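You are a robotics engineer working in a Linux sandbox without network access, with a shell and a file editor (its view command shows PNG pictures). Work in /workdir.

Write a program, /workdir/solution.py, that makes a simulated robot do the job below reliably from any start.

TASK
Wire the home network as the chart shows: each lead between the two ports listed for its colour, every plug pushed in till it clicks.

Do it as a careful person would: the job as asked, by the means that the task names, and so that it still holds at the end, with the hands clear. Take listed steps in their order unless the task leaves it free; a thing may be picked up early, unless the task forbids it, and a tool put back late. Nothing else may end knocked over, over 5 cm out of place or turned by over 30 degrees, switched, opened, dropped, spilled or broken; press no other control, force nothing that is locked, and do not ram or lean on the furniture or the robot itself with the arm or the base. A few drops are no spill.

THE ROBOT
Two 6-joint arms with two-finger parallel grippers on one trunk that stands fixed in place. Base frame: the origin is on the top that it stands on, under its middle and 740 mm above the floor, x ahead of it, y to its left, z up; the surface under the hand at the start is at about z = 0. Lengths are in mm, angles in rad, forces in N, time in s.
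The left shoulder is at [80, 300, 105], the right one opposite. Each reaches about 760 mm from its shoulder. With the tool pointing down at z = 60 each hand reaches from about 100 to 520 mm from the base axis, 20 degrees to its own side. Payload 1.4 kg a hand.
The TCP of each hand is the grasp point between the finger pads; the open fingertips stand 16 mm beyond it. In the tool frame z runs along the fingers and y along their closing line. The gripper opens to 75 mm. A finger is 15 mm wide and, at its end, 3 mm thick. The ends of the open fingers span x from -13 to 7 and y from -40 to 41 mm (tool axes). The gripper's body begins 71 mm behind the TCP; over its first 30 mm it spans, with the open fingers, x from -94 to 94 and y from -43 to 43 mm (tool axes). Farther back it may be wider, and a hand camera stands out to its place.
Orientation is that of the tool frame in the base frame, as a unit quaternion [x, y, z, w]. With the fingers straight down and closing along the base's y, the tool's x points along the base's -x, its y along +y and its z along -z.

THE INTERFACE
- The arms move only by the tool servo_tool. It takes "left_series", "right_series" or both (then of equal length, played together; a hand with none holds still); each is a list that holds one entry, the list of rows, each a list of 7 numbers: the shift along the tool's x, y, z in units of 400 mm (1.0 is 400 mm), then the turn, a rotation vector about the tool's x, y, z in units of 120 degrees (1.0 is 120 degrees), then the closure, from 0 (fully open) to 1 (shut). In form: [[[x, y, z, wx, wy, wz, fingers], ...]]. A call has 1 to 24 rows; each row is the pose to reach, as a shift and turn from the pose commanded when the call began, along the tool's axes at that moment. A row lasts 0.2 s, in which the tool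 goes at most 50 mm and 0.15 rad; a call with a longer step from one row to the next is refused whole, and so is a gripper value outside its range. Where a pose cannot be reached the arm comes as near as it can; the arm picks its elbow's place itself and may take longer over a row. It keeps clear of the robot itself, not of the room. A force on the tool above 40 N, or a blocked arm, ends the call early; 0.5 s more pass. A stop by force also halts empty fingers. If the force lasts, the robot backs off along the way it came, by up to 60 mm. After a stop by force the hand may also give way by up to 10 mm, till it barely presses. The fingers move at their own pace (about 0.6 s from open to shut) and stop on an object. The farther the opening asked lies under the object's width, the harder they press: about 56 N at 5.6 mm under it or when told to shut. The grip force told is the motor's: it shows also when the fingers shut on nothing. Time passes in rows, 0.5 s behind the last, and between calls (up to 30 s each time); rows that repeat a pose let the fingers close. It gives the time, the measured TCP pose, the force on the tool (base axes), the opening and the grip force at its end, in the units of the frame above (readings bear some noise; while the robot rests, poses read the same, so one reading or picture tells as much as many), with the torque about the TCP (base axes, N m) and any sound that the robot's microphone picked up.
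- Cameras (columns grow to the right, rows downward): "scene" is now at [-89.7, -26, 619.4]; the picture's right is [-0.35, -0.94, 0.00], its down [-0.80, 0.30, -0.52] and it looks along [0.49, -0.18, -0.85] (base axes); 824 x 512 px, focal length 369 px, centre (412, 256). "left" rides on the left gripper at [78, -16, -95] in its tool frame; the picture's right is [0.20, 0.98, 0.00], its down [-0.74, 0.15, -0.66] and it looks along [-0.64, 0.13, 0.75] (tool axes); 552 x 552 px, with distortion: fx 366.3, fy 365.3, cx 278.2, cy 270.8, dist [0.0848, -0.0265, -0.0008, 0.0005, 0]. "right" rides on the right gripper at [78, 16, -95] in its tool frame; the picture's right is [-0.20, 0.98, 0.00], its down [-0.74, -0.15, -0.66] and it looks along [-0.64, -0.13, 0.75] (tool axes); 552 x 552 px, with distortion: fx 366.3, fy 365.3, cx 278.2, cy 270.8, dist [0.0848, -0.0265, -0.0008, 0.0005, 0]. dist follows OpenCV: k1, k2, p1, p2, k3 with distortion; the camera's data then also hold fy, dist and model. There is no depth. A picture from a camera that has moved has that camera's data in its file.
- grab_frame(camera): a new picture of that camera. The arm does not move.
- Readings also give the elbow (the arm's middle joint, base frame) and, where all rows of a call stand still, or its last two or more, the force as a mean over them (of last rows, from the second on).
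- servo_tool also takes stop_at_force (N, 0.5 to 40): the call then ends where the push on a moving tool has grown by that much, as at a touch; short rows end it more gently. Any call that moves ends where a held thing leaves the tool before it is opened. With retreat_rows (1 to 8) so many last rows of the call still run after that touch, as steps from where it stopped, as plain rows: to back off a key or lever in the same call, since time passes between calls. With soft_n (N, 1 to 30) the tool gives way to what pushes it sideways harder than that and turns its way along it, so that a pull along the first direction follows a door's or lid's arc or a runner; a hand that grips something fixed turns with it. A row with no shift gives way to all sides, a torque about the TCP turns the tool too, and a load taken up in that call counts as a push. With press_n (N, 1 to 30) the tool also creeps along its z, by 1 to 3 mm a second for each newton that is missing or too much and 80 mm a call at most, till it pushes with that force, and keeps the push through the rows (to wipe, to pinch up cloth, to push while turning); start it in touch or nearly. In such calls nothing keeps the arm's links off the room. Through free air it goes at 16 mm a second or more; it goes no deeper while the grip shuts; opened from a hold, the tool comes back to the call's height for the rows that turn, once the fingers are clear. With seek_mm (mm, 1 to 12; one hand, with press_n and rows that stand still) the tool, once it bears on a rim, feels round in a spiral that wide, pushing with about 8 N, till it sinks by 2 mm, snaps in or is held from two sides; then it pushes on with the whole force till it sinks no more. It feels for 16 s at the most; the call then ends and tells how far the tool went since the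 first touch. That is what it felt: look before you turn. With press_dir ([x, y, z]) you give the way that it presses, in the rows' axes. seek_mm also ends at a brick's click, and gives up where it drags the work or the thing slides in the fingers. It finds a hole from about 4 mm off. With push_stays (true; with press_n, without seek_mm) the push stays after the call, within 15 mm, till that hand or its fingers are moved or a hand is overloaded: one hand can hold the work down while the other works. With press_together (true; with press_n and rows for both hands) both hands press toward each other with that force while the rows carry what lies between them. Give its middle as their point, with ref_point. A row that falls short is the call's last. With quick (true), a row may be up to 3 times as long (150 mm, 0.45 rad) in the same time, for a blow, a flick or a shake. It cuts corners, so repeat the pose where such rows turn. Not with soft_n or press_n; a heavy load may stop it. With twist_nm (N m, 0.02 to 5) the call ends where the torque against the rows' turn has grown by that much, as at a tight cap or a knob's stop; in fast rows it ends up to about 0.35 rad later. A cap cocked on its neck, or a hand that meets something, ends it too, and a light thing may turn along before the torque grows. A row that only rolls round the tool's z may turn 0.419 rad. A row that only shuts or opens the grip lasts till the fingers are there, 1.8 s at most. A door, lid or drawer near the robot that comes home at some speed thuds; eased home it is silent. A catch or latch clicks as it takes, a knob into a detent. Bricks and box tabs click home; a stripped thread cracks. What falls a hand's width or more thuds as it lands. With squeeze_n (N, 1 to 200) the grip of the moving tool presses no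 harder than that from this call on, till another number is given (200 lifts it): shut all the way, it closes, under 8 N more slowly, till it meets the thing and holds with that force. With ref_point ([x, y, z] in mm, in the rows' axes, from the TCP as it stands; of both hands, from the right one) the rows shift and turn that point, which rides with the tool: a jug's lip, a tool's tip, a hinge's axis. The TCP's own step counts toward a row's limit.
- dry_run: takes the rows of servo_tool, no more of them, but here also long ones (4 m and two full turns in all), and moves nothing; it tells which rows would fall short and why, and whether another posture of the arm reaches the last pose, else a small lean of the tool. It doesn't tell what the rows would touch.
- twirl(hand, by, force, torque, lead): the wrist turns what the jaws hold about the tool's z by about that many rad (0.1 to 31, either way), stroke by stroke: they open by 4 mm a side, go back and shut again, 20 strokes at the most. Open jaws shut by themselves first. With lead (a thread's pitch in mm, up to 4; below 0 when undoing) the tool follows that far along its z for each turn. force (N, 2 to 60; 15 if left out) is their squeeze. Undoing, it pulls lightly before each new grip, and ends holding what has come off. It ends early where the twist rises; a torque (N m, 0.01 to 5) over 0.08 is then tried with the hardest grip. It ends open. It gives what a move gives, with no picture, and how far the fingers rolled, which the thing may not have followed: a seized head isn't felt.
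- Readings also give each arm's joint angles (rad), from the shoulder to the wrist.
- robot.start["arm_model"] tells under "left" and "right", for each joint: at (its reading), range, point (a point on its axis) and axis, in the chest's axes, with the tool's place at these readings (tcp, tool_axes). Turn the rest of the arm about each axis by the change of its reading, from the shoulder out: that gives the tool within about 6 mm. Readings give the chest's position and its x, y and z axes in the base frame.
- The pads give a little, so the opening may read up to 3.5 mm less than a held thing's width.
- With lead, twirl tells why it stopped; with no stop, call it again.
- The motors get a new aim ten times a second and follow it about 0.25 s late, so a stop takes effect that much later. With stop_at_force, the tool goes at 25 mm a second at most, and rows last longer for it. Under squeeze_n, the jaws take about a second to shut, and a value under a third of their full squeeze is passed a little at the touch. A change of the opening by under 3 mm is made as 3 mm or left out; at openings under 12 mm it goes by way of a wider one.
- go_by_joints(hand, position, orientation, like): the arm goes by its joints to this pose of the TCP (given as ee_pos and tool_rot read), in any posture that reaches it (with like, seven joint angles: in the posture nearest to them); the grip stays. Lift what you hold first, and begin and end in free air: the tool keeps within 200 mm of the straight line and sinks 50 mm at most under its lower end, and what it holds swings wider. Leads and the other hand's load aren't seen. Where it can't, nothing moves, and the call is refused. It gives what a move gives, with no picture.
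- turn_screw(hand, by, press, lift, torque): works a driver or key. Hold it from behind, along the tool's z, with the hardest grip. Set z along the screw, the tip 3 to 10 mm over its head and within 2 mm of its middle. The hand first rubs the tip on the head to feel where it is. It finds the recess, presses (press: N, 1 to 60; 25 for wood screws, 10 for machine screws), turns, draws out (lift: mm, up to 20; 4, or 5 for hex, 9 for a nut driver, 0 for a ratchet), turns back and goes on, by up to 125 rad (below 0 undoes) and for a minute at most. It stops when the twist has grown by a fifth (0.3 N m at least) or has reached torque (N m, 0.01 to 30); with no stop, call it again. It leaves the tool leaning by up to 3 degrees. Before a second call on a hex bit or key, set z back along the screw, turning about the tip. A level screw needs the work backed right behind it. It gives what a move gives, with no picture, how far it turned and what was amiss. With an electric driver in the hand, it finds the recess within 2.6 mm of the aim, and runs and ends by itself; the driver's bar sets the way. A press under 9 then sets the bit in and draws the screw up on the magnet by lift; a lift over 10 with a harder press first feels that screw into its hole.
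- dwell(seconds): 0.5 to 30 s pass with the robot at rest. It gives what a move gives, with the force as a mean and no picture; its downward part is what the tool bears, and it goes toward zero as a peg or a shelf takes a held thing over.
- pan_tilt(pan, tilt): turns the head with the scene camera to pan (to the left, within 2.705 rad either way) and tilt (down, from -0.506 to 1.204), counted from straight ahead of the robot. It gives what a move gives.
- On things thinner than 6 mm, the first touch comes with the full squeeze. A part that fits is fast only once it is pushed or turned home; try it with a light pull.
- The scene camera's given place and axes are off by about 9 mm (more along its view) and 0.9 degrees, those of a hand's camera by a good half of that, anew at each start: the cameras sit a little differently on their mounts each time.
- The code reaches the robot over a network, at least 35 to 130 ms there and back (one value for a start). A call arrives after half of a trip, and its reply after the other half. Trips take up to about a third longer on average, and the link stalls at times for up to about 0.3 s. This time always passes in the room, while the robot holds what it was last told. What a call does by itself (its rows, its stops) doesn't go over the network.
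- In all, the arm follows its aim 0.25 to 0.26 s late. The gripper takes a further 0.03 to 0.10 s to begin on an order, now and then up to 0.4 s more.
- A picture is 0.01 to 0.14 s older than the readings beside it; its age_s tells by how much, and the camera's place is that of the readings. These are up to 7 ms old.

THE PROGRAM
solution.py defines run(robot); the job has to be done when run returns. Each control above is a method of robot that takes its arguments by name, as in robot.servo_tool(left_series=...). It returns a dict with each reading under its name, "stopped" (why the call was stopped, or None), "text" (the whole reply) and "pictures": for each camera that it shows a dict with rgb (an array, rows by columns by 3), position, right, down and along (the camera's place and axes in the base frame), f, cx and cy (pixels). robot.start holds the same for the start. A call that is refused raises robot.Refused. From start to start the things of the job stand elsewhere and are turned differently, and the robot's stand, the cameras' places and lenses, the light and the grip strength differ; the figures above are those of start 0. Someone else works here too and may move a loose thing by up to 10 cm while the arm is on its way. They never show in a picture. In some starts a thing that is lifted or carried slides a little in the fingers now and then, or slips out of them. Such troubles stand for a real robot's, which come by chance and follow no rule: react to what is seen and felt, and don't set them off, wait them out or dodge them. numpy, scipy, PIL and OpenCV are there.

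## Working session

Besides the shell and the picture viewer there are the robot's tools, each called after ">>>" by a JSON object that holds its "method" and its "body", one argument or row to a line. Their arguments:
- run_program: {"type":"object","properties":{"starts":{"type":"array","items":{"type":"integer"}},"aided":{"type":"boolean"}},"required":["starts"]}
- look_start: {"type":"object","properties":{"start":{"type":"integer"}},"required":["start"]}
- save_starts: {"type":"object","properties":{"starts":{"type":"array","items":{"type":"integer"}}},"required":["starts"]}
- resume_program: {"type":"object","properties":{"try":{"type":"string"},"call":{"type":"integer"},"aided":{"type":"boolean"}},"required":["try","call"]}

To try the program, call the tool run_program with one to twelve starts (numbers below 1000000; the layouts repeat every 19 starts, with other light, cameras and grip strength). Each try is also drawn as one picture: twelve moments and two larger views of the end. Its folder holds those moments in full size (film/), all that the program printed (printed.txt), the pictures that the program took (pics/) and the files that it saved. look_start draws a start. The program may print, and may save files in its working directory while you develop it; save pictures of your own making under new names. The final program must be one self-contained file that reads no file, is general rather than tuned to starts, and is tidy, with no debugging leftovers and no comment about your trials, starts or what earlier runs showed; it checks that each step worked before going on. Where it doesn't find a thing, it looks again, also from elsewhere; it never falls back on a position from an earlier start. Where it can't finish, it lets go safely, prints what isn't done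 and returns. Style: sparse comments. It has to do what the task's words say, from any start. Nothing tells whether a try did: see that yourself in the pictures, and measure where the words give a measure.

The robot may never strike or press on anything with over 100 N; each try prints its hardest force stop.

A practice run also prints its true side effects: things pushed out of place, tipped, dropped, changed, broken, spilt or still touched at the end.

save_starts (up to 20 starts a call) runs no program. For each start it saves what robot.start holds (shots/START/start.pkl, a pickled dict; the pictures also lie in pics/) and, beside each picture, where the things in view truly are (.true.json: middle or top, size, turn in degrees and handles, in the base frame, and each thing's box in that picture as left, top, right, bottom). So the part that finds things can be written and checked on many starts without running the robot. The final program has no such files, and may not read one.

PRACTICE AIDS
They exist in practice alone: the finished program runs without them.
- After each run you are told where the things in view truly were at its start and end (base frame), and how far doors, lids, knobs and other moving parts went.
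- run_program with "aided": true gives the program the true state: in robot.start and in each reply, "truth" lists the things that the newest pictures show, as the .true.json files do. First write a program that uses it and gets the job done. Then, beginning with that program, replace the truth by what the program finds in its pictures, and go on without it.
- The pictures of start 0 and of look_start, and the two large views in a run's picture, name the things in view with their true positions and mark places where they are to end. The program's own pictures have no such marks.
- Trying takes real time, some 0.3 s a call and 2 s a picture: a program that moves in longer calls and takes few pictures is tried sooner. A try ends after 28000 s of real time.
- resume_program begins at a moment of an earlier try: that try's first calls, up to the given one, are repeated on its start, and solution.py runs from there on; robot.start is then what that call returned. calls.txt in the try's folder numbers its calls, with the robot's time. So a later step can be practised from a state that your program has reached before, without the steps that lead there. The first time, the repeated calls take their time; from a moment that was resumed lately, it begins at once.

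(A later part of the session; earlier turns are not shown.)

```bash
cd /workdir && ls && wc -l src/* && ls dev | head -100
```

```text
dev
pics
runs
shots
solution.py
src
src_old2
src_old3
src_old4
src_old5
src_old6
src_old7
start0
tmp
v
   150 src/a_geom.py
   210 src/b_edges.py
    56 src/c_fingers.py
   339 src/d_plugs.py
    59 src/e_cords.py
    43 src/e_kin.py
   244 src/f_arm.py
   486 src/g_hand.py
   525 src/h_task.py
  2112 total
__pycache__
an1.py
an10.py
an11.py
an12.py
an13.py
an14.py
an15.py
an16.py
an17.py
an18.py
an2.py
an20.py
an21.py
an22.py
an23.py
an24.py
an25.py
an26.py
an3.pkl
an3.py
an31.py
an32.py
an33.py
an36.py
an36b.py
an37.py
an4.py
an40.py
an5.py
an6.py
an7.py
an8.py
an9.py
ba.pkl
ba.py
ba2.py
base.py
build.sh
cal.py
cal2.py
cam.py
cu.py
cv.py
e1.py
e2.py
ed.py
exp.py
exp2.py
exp3.py
fb.py
fin.py
fing.py
first.py
har.py
hov.py
hv.py
ins.py
la.py
latch.py
lg.py
lint.py
mis.sh
mk.py
mk_c.py
mont.py
ov.py
ov2.py
pf.py
pl.py
pv.py
reach.py
rect.py
rm2.py
rows.pkl
rp.py
rs.py
sc.py
seat_t.py
sh.py
sheet.py
sheet2.py
side_t.py
sol.py
sol034.py
sol037.py
src_old1
src_old8
src_old9
st_a.pkl
st_b.pkl
st_c.pkl
state.pkl
su.py
sur.py
t1.py
t2.py
t3.py
t4.py
tc.py
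```

```bash
cd /workdir && cat src/h_task.py
```

```text
# ---------------------------------------------------------------- the job

LEFT, RIGHT = 0, 1
# The leads in their order, each with the end that goes first and how many of its ends are in after that step.
STEPS = [("purple", LEFT, 2), ("green", RIGHT, 2), ("pink", LEFT, 2), ("teal", LEFT, 1), ("black", RIGHT, 2),
         ("teal", LEFT, 2), ("blue", RIGHT, 2), ("orange", RIGHT, 2), ("red", LEFT, 2), ("yellow", LEFT, 2)]
# Where a lead's plugs can wait: clear of the leads that come before it, and of those that the second end would fall on.
WAITING = {"purple": (-110, -175), "green": (-190, -90), "pink": (-150, -275), "teal": (-130, -440), "black": (-110, -365),
           "blue": (-185, 30), "orange": (-165, 110), "red": (-100, 240), "yellow": (-110, 130)}
FIRST_LOOKS = {
    "left": [(-110, 250, 90, 0, 10), (-70, 180, 70, 12, 28), (-150, 140, 110, -10, 6), (-120, 30, 90, 5, 20)],
    "right": [(-150, -400, 110, -5, 0), (-70, -330, 70, -12, 28), (-110, -260, 90, 0, 10), (-140, -140, 100, 10, 14)],
}
TABLE = (-330, 0, -520, 380)
CARRY = 85.0
SURE = 0.5


def cord_length(colour):
    return 270.0 if colour in ("red", "yellow", "black") else 350.0


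def inward(colour, port):
    """Positive if the lead's other port is to the left of this one."""
    return 1 if port == CHART[colour][RIGHT] else -1


def off_bow(colour, points):
    """How far these points lie outside the bow that the lead makes once it is plugged in."""
    left, right = (PORTS[port] for port in CHART[colour])
    half = (left - right) / 2
    depth = 44 + cord_length(colour) / 2 - 0.0045 * half ** 2

    def spread(back):
        return half * (1 - ramp(back, 40, depth) ** 2) ** 0.7

    back, aside = -points[..., :1], np.abs(points[..., 1:2] - (left + right) / 2)
    curve = depth * np.sin(np.linspace(0, np.pi / 2, 32))
    gap = np.hypot(back - curve, aside - spread(curve)).min(-1)
    return np.where((aside < spread(back))[..., 0], -gap, gap)


class Sighting:
    def __init__(self, score, plug, fresh=False):
        self.score, self.plug, self.fresh = score, plug, fresh
        self.middle = middle_of(plug)


class Job:
    def __init__(self, robot):
        self.robot, self.plugged, self.loose = robot, {}, {colour: [] for colour in CHART}
        self.first = {colour: first for colour, first, _ in STEPS}
        self.rolled, self.landed, self.laid = {}, {}, {colour: [] for colour in CHART}
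        self.mishap = self.tried_port = self.scene = self.maps = self.located = None
        self.failures, self.rebuffs, self.searches = (dict.fromkeys(CHART, 0) for _ in range(3))
        robot.pan_tilt(pan=0.0, tilt=0.95)
        view = View(robot.grab_frame(camera="scene")["pictures"]["scene"])
        guesses = [turn(a * DEG) @ shift(-x, -60) @ view.told for a in (-4, -2, 0, 2, 4) for x in range(370, 551, 20)]
        self.head = find_row(view, guesses, (160, 15), 12)[0]
        rough = self.head @ inv(view.told)
        self.base = shift(rough[0, 3] + rough[2, 3], rough[1, 3]) @ turn(angles(rough)[0])
        self.hands = [Hand(robot, side, self.base, self.plugged) for side in ("left", "right")]
        for hand in self.hands:
            for back, up in (0, 0), (-25, 25), (20, 10):
                hand.forget()
                views, agreement = hand.calibrate(np.add(FIRST_LOOKS[hand.side], (back, 0, up, 0, 0)))
                if agreement > 0.64:
                    break
            for view in views:
                self.note_plugs(view)
            hand.withdraw()

    def open_ports(self, colour):
        return [port for port in CHART[colour] if port not in self.plugged]

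    def bows(self):
        return [colour for colour in CHART if not self.open_ports(colour)]

    def likely(self, colour):
        return [seen for seen in self.loose[colour] if seen.score > 0.22][:len(self.open_ports(colour))]

    def use(self, hand):
        for other in self.hands:
            if other is not hand:
                other.withdraw()
        return hand

    def hands_for(self, y):
        return self.hands if y > self.base[1, 3] else self.hands[::-1]

    def pick(self, hand, colour, plug, hold):
        black = [seen.middle[1] for seen in self.likely("black")] + [PORTS[port] for port in CHART["black"]]
        self.scene = self.located = None
        return self.use(hand).pick(colour, plug, hold, plug[1, 3] < max(black) + 80)

    def note_plugs(self, view, sought=None):
        """Brings the places of the loose plugs up to date."""
        x, y, _ = view.T[:3, 3]
        area = (max(x + 15, TABLE[0]), x + 270, max(y - 170, TABLE[2]), min(y + 170, TABLE[3])) if view.on_hand else TABLE
        for colour in CHART:
            if not self.open_ports(colour) or colour == "black" and not view.on_hand:
                continue
            found = [Sighting(score, plug, view.on_hand) for score, plug in find_plugs(view, colour, area, colour == sought)]
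            for old in self.loose[colour]:
                spots = carry(old.plug, [(0, 0, 0), (-20, -8, 0), (-20, 8, 0), (-45, 0, 0)])
                same = [new for new in found if np.linalg.norm(new.middle - old.middle) < 12]
                if view.shows(view.project(spots)).all() and not same:
                    old.score *= 0.6 if not view.on_hand else 0.3 if np.hypot(*spots[0, :2] - (x, y)) < 240 else 0.9
                if not same or old.score > same[0].score and (old.fresh or not view.on_hand):
                    found = [new for new in found if new not in same] + [old]
            self.loose[colour] = sorted((seen for seen in found if seen.score > 0.12), key=lambda seen: -seen.score)[:4]

    def overview(self):
        """Looks at the whole table, unless nothing has been touched since the last time."""
        if self.scene:
            return
        for hand in self.hands:
            hand.withdraw()
        self.scene = view = View(self.robot.grab_frame(camera="scene")["pictures"]["scene"])
        view.T = self.head
        for hand in self.hands:
            view.hide(carry(inv(view.T) @ hand.tool(), FINGERS))
        balance(view)
        self.maps = lead_maps(view, GRID)
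        for port, colour in self.plugged.items():
            hide_plug(view, colour, seat(port, shape_of(colour).nose[0]))
        self.note_plugs(view)

    def cord(self, colour, plug=None):
        """The line of a lead, from behind this plug or else from the end that is plugged in."""
        leeway = 12 if plug is None else 4
        if plug is None:
            plug = seat(next(port for port in CHART[colour] if port in self.plugged), 17)
        starts = [(*carry(plug, (-45, y, 0))[:2], heading(plug) + np.pi) for y in range(-leeway, leeway + 1, 2)]
        return trace(self.maps, colour, np.array(starts), 2 * leg_length(colour) - 45)

    def look_at(self, x, y, z=90, yaw=0.0, sought=None):
        hand = self.use(self.hands_for(y)[0])
        hand.opening = 70
        hand.travel(hand.within_reach(x - 35 * np.cos(yaw), y - 35 * np.sin(yaw), z, yaw), pace=40, rest=3)
        view = hand.look()
        self.note_plugs(view, sought)
        return view

    def places_to_look(self, colour):
        def unsure(z):
            return [(*seen.middle[:2], z) for seen in self.loose[colour] if not (seen.fresh and seen.score > SURE)][:2]

        for z in (90, 110):
            self.overview()
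            line = self.cord(colour) if len(self.open_ports(colour)) == 1 else []
            middles = [line[-4]] if len(line) > 25 else [seen.middle for seen in self.likely(colour)]
            if middles:
                yield *np.mean(middles, 0)[:2], z
            yield from unsure(z)
            self.scene = None
        near = np.mean(middles, 0)[1] if middles else PORTS[self.open_ports(colour)[0]]
        yield from sorted([(x, y, 130) for x in (-90, -220) for y in range(-440, 321, 150)],
                          key=lambda place: abs(place[1] - near))[:2 + 5 * self.searches[colour]]
        yield from unsure(80)

    def locate(self, colour):
        """The loose plugs of a lead, freshly seen, from left to right."""
        if self.located != colour:
            self.search(colour)
        plugs = [seen.plug for seen in self.likely(colour) if seen.fresh]
        self.searches[colour] = 0 if plugs else self.searches[colour] + 1
        across = sum(T[:3, 1] for T in plugs) + np.eye(3)[1]
        return sorted(plugs, key=lambda T: -middle_of(T) @ across)

    def search(self, colour):
        for seen in self.loose[colour]:
            seen.score, seen.fresh = min(seen.score, 0.45), False
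        for k, place in enumerate(self.places_to_look(colour)):
            yaw = (0, 20, -20)[(k // 2 + self.searches[colour]) % 3] * DEG
            with suppress(Mishap):
                self.look_at(*place, yaw, colour if k or self.searches[colour] else None)
            if sum(seen.fresh and seen.score > SURE for seen in self.loose[colour]) >= len(self.open_ports(colour)):
                break
        self.located = colour

    def crossed(self, colour, left, right):
        """Whether the legs of a lead cross, so that the plug on the left belongs on the right."""
        if wrap(heading(left) - heading(right)) < 12 * DEG:
            return False
        self.overview()
        line = self.cord(colour, left)
        ways = np.unwrap(np.arctan2(*np.diff(line, axis=0).T[1::-1]))
        return len(line) > 35 and np.linalg.norm(line[-4] - middle_of(right)) < 30 and ways[-1] - ways[0] < -2

    def expect(self, colour, *plugs):
        """Notes where the loose plugs of a lead should now be."""
        self.loose[colour] = [Sighting(0.45, plug) for plug in plugs if plug is not None]

    def other_leads(self, colour):
        return np.float32(np.max([self.maps[other] for other in CHART if other != colour], 0) > 0.5)

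    def crowding(self, colour, mate, ahead):
        """How much lies on each cell of the table, or will once the leads ahead are in."""
        taken = self.other_leads(colour) + (GRID[..., 0] > -6)
        others = [seen.plug for other in CHART if other != colour for seen in self.likely(other)]
        for plug in others + [mate] * (mate is not None):
            along, aside, _ = np.moveaxis(carry(inv(level(plug)), GRID), -1, 0)
            taken += 2 * (np.hypot(along + 22, aside) < 16) + 0.5 * (np.abs(along + 85) < 50) * (np.abs(aside) < 4)
        for other in set(ahead) | set(self.bows()):
            gap = off_bow(other, GRID)
            taken += 5 * (gap < 8) + 0.06 * ramp(gap, 45, 8)
        return taken

    def spots(self, colour, wishes, mate, ahead=(), beside=0.0):
        """Places to lay a plug, the best first: near a wish and clear of other leads. Beside leaves room to its left."""
        x, y, _ = np.moveaxis(GRID, -1, 0)
        taken = self.crowding(colour, None if beside else mate, ahead)
        stale = sum(30 * (np.hypot(x - T[0, 3], y - T[1, 3]) < 22) for T in self.laid[colour][-3:])
        allowed = (x >= -270) & (x <= -30) & (y >= -490) & (y <= 340) & (x % 4 == 0) & (y % 4 == 0)
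        options = []
        for k, wish in enumerate(wishes):
            around = np.moveaxis(np.mgrid[-80:81:2, -80:81:2, 0:1][..., 0], 0, -1) @ wish[:3, :3]
            footprint = (np.abs(around[..., 0] + 24) < 27) & (np.abs(around[..., 1] - beside / 2) < 16 + abs(beside) / 2)
            cost = 2 * cv2.filter2D(taken, -1, np.float32(footprint)) + np.hypot(x - wish[0, 3], y - wish[1, 3]) + stale + 6 * k
            if mate is not None and not beside:
                cost += 3 * np.maximum(25 - (y - mate[1, 3]) * np.sign(wish[1, 3] - mate[1, 3]), 0)
            slack = allowed.copy()
            for port in set(CHART[colour]) & set(self.plugged):
                slack &= np.linalg.norm(GRID - 110 * wish[:3, 0] - (-40, PORTS[port], 0), axis=-1) < cord_length(colour) - 100
            options += zip(cost[slack], x[slack], y[slack], [heading(wish)] * slack.sum())
        best = {}
        for _, x, y, yaw in sorted(options):
            best.setdefault((x // 20, y // 20, yaw), (x, y, yaw))
        return [lying(colour, *option) for option in list(best.values())[:120]]

    def wishes(self, colour, plug, mate, ahead):
        """Where a plug would lie best, and how far to its left its mate will follow it."""
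        if len(self.open_ports(colour)) == 1:
            port = next(port for port in CHART[colour] if port in self.plugged)
            side = np.sign(heading(plug)) if 45 < abs(heading(plug)) / DEG < 135 else inward(colour, port)
            bend = lying(colour, 5 - leg_length(colour), PORTS[port] + 30 * side)
            return [bend @ turn(side * a * DEG) @ shift(leg_length(colour) - 15) for a in (85, 100, 70, 55, 115, 40)], 0.0
        side = 0.0 if mate is None else np.sign(middle_of(plug)[1] - middle_of(mate)[1])
        place = lying(colour, *WAITING[colour])
        if mate is not None and np.linalg.norm((mate - place)[:2, 3]) < 55 and not any(
                self.blocks(colour, middle_of(mate), other) for other in ahead):
            return [lying(colour, mate[0, 3], mate[1, 3] + 42 * side)], 0.0
        return [place @ shift(0, 20 * side)], -40 * side * (plug[0, 3] > place[0, 3] + 60)

    def ways(self, colour, plug, holds, y):
        """The hands and holds that can take a plug. After a failure another comes first."""
        ways = [(hand, hold) for hold in holds for hand in self.hands_for(y) if hand.takes(colour, plug, hold)]
        plain = [way for way in ways if way[1][1] != np.pi]
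        turned = self.failures[colour] % max(len(plain), 1)
        return plain[turned:] + plain[:turned] + ways[len(plain):]

    def fit_for(self, colour, target):
        """Whether a hand that reaches an open port of this lead can take a plug from here."""
        return any(hand.takes(colour, target, along=-4) and any(
            hand.reaches(grasp_pose(colour, seat(port, 15))) for port in self.open_ports(colour)) for hand in self.hands)

    def move_plug(self, colour, plug, mate, ahead=()):
        """Lays a plug in a clear place, from where it can be taken to its port."""
        self.overview()
        wishes, beside = self.wishes(colour, plug, mate, ahead)
        targets, ways = self.spots(colour, wishes, mate, ahead, beside), self.ways(colour, plug, FIRM + LIGHT, plug[1, 3])
        way = next(((hand, hold) for target in targets if ways and self.fit_for(colour, target) for hand, hold in ways
                    if hand.takes(colour, target, (hold[0], np.pi * (hold[1] == np.pi)))), None)
        if way:
            with suppress(Cramped):
                self.pick(way[0], colour, plug, way[1])
                return self.set_down(way[0], targets, mate, beside)
        return self.fetch(colour, plug, mate, ahead)

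    def fetch(self, colour, plug, mate, ahead=()):
        """Draws a plug that cannot be taken, or is not in sight, into the open by its cord."""
        self.overview()
        if plug is not None:
            line, beyond = self.cord(colour, plug)[::-1], 45
        elif len(self.open_ports(colour)) == 1:
            line = self.cord(colour)
            beyond = 2 * leg_length(colour) - 45 - STEP * len(line)
        else:
            raise Mishap("no plug in sight")
        reach = beyond + STEP * np.arange(len(line))[::-1]
        cost = (60 * on_grid(cv2.blur(self.other_leads(colour), (11, 11)), line) + 0.06 * reach
                + 12 * ramp(line[:, 0], -110, -50) + 3 * np.cos(reach / 8 + 2 * self.failures[colour]))
        for k in np.argsort(cost):
            if not (2 <= k < len(line) - 2 and 60 < reach[k] < leg_length(colour) - 30 and line[k, 0] < -65):
                continue
            way = np.arctan2(*(line[k + 2] - line[k - 2])[1::-1])
            for hand, yaw in [(hand, way + a) for hand in self.hands_for(line[k, 1]) for a in (0, np.pi)]:
                if all(hand.reaches(hand_pose((*line[k, :2], z), yaw)) for z in (16, CRUISE)):
                    self.scene = self.located = None
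                    self.use(hand).pinch(colour, line[k - 2:k + 3], yaw, reach[k])
                    return self.set_down(hand, self.targets(hand, mate, ahead), mate)
        raise Cramped("the cord is out of reach")

    def targets(self, hand, mate, ahead=()):
        """Places for the plug that this hand holds."""
        return self.spots(hand.colour, self.wishes(hand.colour, hand.tool() @ hand.held, mate, ahead)[0], mate, ahead)

    def set_down(self, hand, targets, mate, beside=0.0):
        colour, here = hand.colour, hand.tool() @ hand.held
        target = next((T for T in targets if hand.can_lay(T) and self.fit_for(colour, T)), None)
        if target is None:
            unturned = lying(colour, min(here[0, 3], -90), here[1, 3], heading(here))
            partly = [shift(*T[:3, 3]) @ turn(heading(here) + share * wrap(heading(T) - heading(here)))
                      for share in (0.7, 0.4, 0) for T in targets[:12]]
            target = next((T for T in partly if hand.can_lay(T)), unturned)
        self.expect(colour, target, target @ shift(0, beside) if beside else mate)
        self.laid[colour].append(target)
        route = [raised(level(here), CARRY)]
        if beside:
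            route += [raised(shift(*here[:3, 3]), CARRY + 20)] + [shift(-d, 0, 60) @ target for d in (20, 35)]
        hand.bring(*route, shift(0, 0, 55) @ target)
        hand.lay(target)

    def blocks(self, colour, middle, other):
        """Whether a plug that lies here is in the way of another lead."""
        case = (colour, len(self.open_ports(colour)), other)
        return (off_bow(other, middle) < 14 + 12 * ramp(middle[0], -50, -130)
                or case == ("yellow", 2, "red") and middle[1] > PORTS["firewall LAN"]
                or case == ("teal", 1, "black") and middle[0] > -140)

    def in_the_way(self, colour, other):
        return [seen.plug for seen in self.likely(colour) if self.blocks(colour, seen.middle, other)]

    def clear(self, step):
        """Moves the plugs of later leads out from where this lead will lie."""
        colour = STEPS[step][0]
        later = [name for name, _, ends in STEPS[step:] if ends == 2]
        tries = dict.fromkeys(CHART, 0)
        self.overview()
        while True:
            waiting = [other for other in CHART if other != colour and tries[other] < 3 and self.in_the_way(other, colour)]
            if not waiting:
                return
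            other = self.located if self.located in waiting and not self.mishap else min(waiting, key=tries.get)
            tries[other] += 1
            with self.attempt(other):
                plugs = self.locate(other)
                blocking = [T for T in plugs if any(T is block for block in self.in_the_way(other, colour))]
                if blocking:
                    # The plug on the side that the lead is to go to, or that the noses point to, moves away from its mate.
                    leftward = WAITING[other][1] - blocking[-1][1, 3] - 20
                    leftward = leftward if abs(leftward) > 70 else heading(blocking[0])
                    plug = blocking[(int(tries[other]) + (leftward > 0)) % len(blocking)]
                    ahead = later[:(later + [other]).index(other)]
                    self.move_plug(other, plug, next((T for T in plugs if T is not plug), None), ahead)
                    tries[other] += 0.5
                    self.locate(other)

    @contextmanager
    def attempt(self, colour):
        """Where a step fails, the hands put down what they hold."""
        self.mishap = None
        try:
            yield
        except Mishap as mishap:
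            self.failures[colour] += 1
            self.rebuffs[colour] += isinstance(mishap, Unseated)
            self.mishap, self.scene, self.located = mishap, None, None
            for hand in self.hands:
                if hand.held is not None:
                    self.put_down(hand)

    def put_down(self, hand):
        colour = hand.colour
        with suppress(Mishap):
            hand.back_out()
            others = [seen.plug for seen in self.loose[colour]] if len(self.open_ports(colour)) == 2 else []
            mate = others[-1] if others else None
            self.set_down(hand, self.targets(hand, mate), mate)
        if hand.held is not None:
            with suppress(Mishap):
                here = hand.tool() @ hand.held
                hand.lay(lying(colour, min(here[0, 3], -60), here[1, 3], heading(here)))
        if hand.held is not None:
            with suppress(Mishap):
                hand.let_go(hand.width + 10)

    def latch_side(self, colour, plug):
        """Of a plug on its side: positive if its latch points to the left."""
        left = 0.0
        for side in (1, -1):
            hand = next((hand for hand in self.hands_for(plug[1, 3] + 150 * side)
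                         if hand.takes(colour, plug, (TILT, -side * ASKANCE))), None)
            if hand:
                left += side * self.use(hand).flank(colour, plug, side)
        return left

    def turn_over(self, colour, plug, mate, lie):
        """Rolls a plug that is not upright a quarter turn. From its back it goes over its mate, like a page."""
        toward = (-70 - plug[1, 3]) if mate is None else (inv(level(plug)) @ mate)[1, 3]
        side, wanted = np.sign(toward), level(plug)
        if lie == ON_SIDE:
            lean = 0.5 * self.rolled.get(colour, 0) + 0.05 * side
            side = np.sign(lean - (self.latch_side(colour, plug) if shape_of(colour) is NETWORK else 0))
        elif mate is not None and abs(toward) < 70:
            wanted = wanted @ shift(0, toward + 50 * side)
        self.overview()
        landings = self.spots(colour, [shift(min(-70 - wanted[0, 3], 0)) @ wanted], mate)[::4]
        for hand in self.hands_for(plug[1, 3] + 100 * side):
            hold = next((hold for hold in LIGHT[:3] if hand.takes(colour, plug, hold)), None)
            route = hold and hand.roll_route(colour, plug, side, landings)
            if route:
                self.pick(hand, colour, plug, hold)
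                self.rolled[colour], self.landed[colour], self.rebuffs[colour] = side, middle_of(route[-1]), 0
                self.expect(colour, lying(colour, *route[-1][:2, 3], heading(route[-1])), mate)
                return hand.roll(route)
        raise Cramped("no room to roll the plug")

    def take(self, colour, plug, mate, port):
        """Takes a firm hold of a plug with a hand that reaches the port. Gives the hand and which way up the plug is."""
        ways = [(hand, hold) for hand, hold in self.ways(colour, plug, FIRM + LIGHT[:3], (plug[1, 3] + 2 * PORTS[port]) / 3)
                if hand.reaches(grasp_pose(colour, seat(port, 15)))]
        if not ways:
            raise Cramped("the plug is out of reach")
        hand, hold = ways[0]
        lie = self.pick(hand, colour, plug, hold)
        self.expect(colour, mate)
        if lie == UPRIGHT and hold not in FIRM:
            target = next((T for T in self.targets(hand, mate) if hand.takes(colour, T) and hand.can_lay(T)), None)
            if target is None:
                raise Mishap("no place to change the hold")
            hand.bring(raised(level(plug), 60), raised(target, 60))
            lie, plug = hand.retake(target), target
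        return hand, lie, plug

    def plug_end(self, colour, setbacks):
        """Plugs in one end of a lead, or lays a plug so that this can be done. True if it has turned a plug over."""
        plugs, ports = self.locate(colour), self.open_ports(colour)
        if not plugs:
            return self.fetch(colour, None, None)
        if len(plugs) == 2 and self.crossed(colour, *plugs):
            plugs.reverse()
        if colour in self.landed:
            landed = self.landed.pop(colour)
            self.first[colour] = int(np.argmin([np.linalg.norm(middle_of(T) - landed) for T in plugs]))
        end = self.first[colour] % len(ports)
        plug, port = plugs[min(end, len(plugs) - 1)], ports[end]
        mate = next((T for T in plugs if T is not plug), None)
        if setbacks % 5 in (2, 4):
            return (self.move_plug if setbacks % 5 == 2 else self.fetch)(colour, plug, mate)
        try:
            hand, lie, plug = self.take(colour, plug, mate, port)
        except Cramped:
            return self.move_plug(colour, plug, mate)
        # A USB plug shows which way up it is only by not going in.
        if lie != UPRIGHT or shape_of(colour) is USB and self.rebuffs[colour] > 2:
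            hand.let_go(hand.width + 10)
            self.expect(colour, plug, mate)
            self.turn_over(colour, plug, mate, lie)
            return True
        self.rolled.pop(colour, None)
        route = [raised(level(plug), CARRY)]
        if mate is not None and abs(mate[1, 3] - plug[1, 3]) < 100:
            route.append(shift(min(plug[0, 3], -30), plug[1, 3] + np.clip(PORTS[port] - plug[1, 3], -120, 120), CARRY))
        hand.bring(*route, shift(-30, PORTS[port], 72))
        self.tried_port = port
        return hand.plug_in(port)

    def inspect(self, ports):
        """Looks at these ports. Notes which are empty, and pushes home a plug that is only part way in."""
        view = None
        for port in sorted(ports, key=PORTS.get):
            colour = next(colour for colour in CHART if port in CHART[colour])
            with self.attempt(colour):
                if view is None or abs(view.T[1, 3] - PORTS[port]) > 50:
                    view = self.look_at(0, PORTS[port] + 25, 85)
                    view.hidden = view.behind_hand
                if not view.placed:
                    continue
                short = shortfall(view, colour, port)
                if short is None:
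                    self.plugged.pop(port, None)
                elif short > 3.5 or port not in self.plugged:
                    self.plugged.pop(port, None)
                    self.mend(port, colour)

    def mend(self, port, colour):
        grasp = grasp_pose(colour, seat(port, 8), (44 * DEG, 0.0))
        hand = self.use(max(self.hands_for(PORTS[port]), key=lambda hand: hand.reaches(grasp)))
        hand.opening, hand.clicked = 25, False
        hand.travel(shift(0, 0, 30) @ grasp)
        hand.finish(port, colour)

    def wire(self, colour, ends):
        setbacks = 0
        for _ in range(16):
            missing = len(self.open_ports(colour))
            if 2 - missing >= ends or self.searches[colour] > 2:
                break
            turned = self.tried_port = None
            with self.attempt(colour):
                turned = self.plug_end(colour, setbacks)
            if self.mishap and self.tried_port:
                self.inspect([self.tried_port])
            setbacks = 0 if turned or self.tried_port else setbacks + 1
            if setbacks % 5 == 3:
                self.first[colour] = 1 - self.first[colour]
                self.rolled.pop(colour, None)
        self.searches[colour] = 0

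    def run(self):
        with self.attempt("black"):
            self.locate("black")
        for _ in range(3):
            for step, (colour, _, ends) in enumerate(STEPS):
                if ends == 2 and self.open_ports(colour):
                    with self.attempt(colour):
                        self.clear(step)
                self.wire(colour, ends)
            self.inspect(list(self.plugged))
            if len(self.bows()) == len(CHART):
                break
        for hand in self.hands:
            with suppress(Mishap):
                hand.withdraw()
        for colour in CHART:
            for port in self.open_ports(colour):
                print(f"Not done: the {colour} lead is not in {port}.")


def run(robot):
    Job(robot).run()
```

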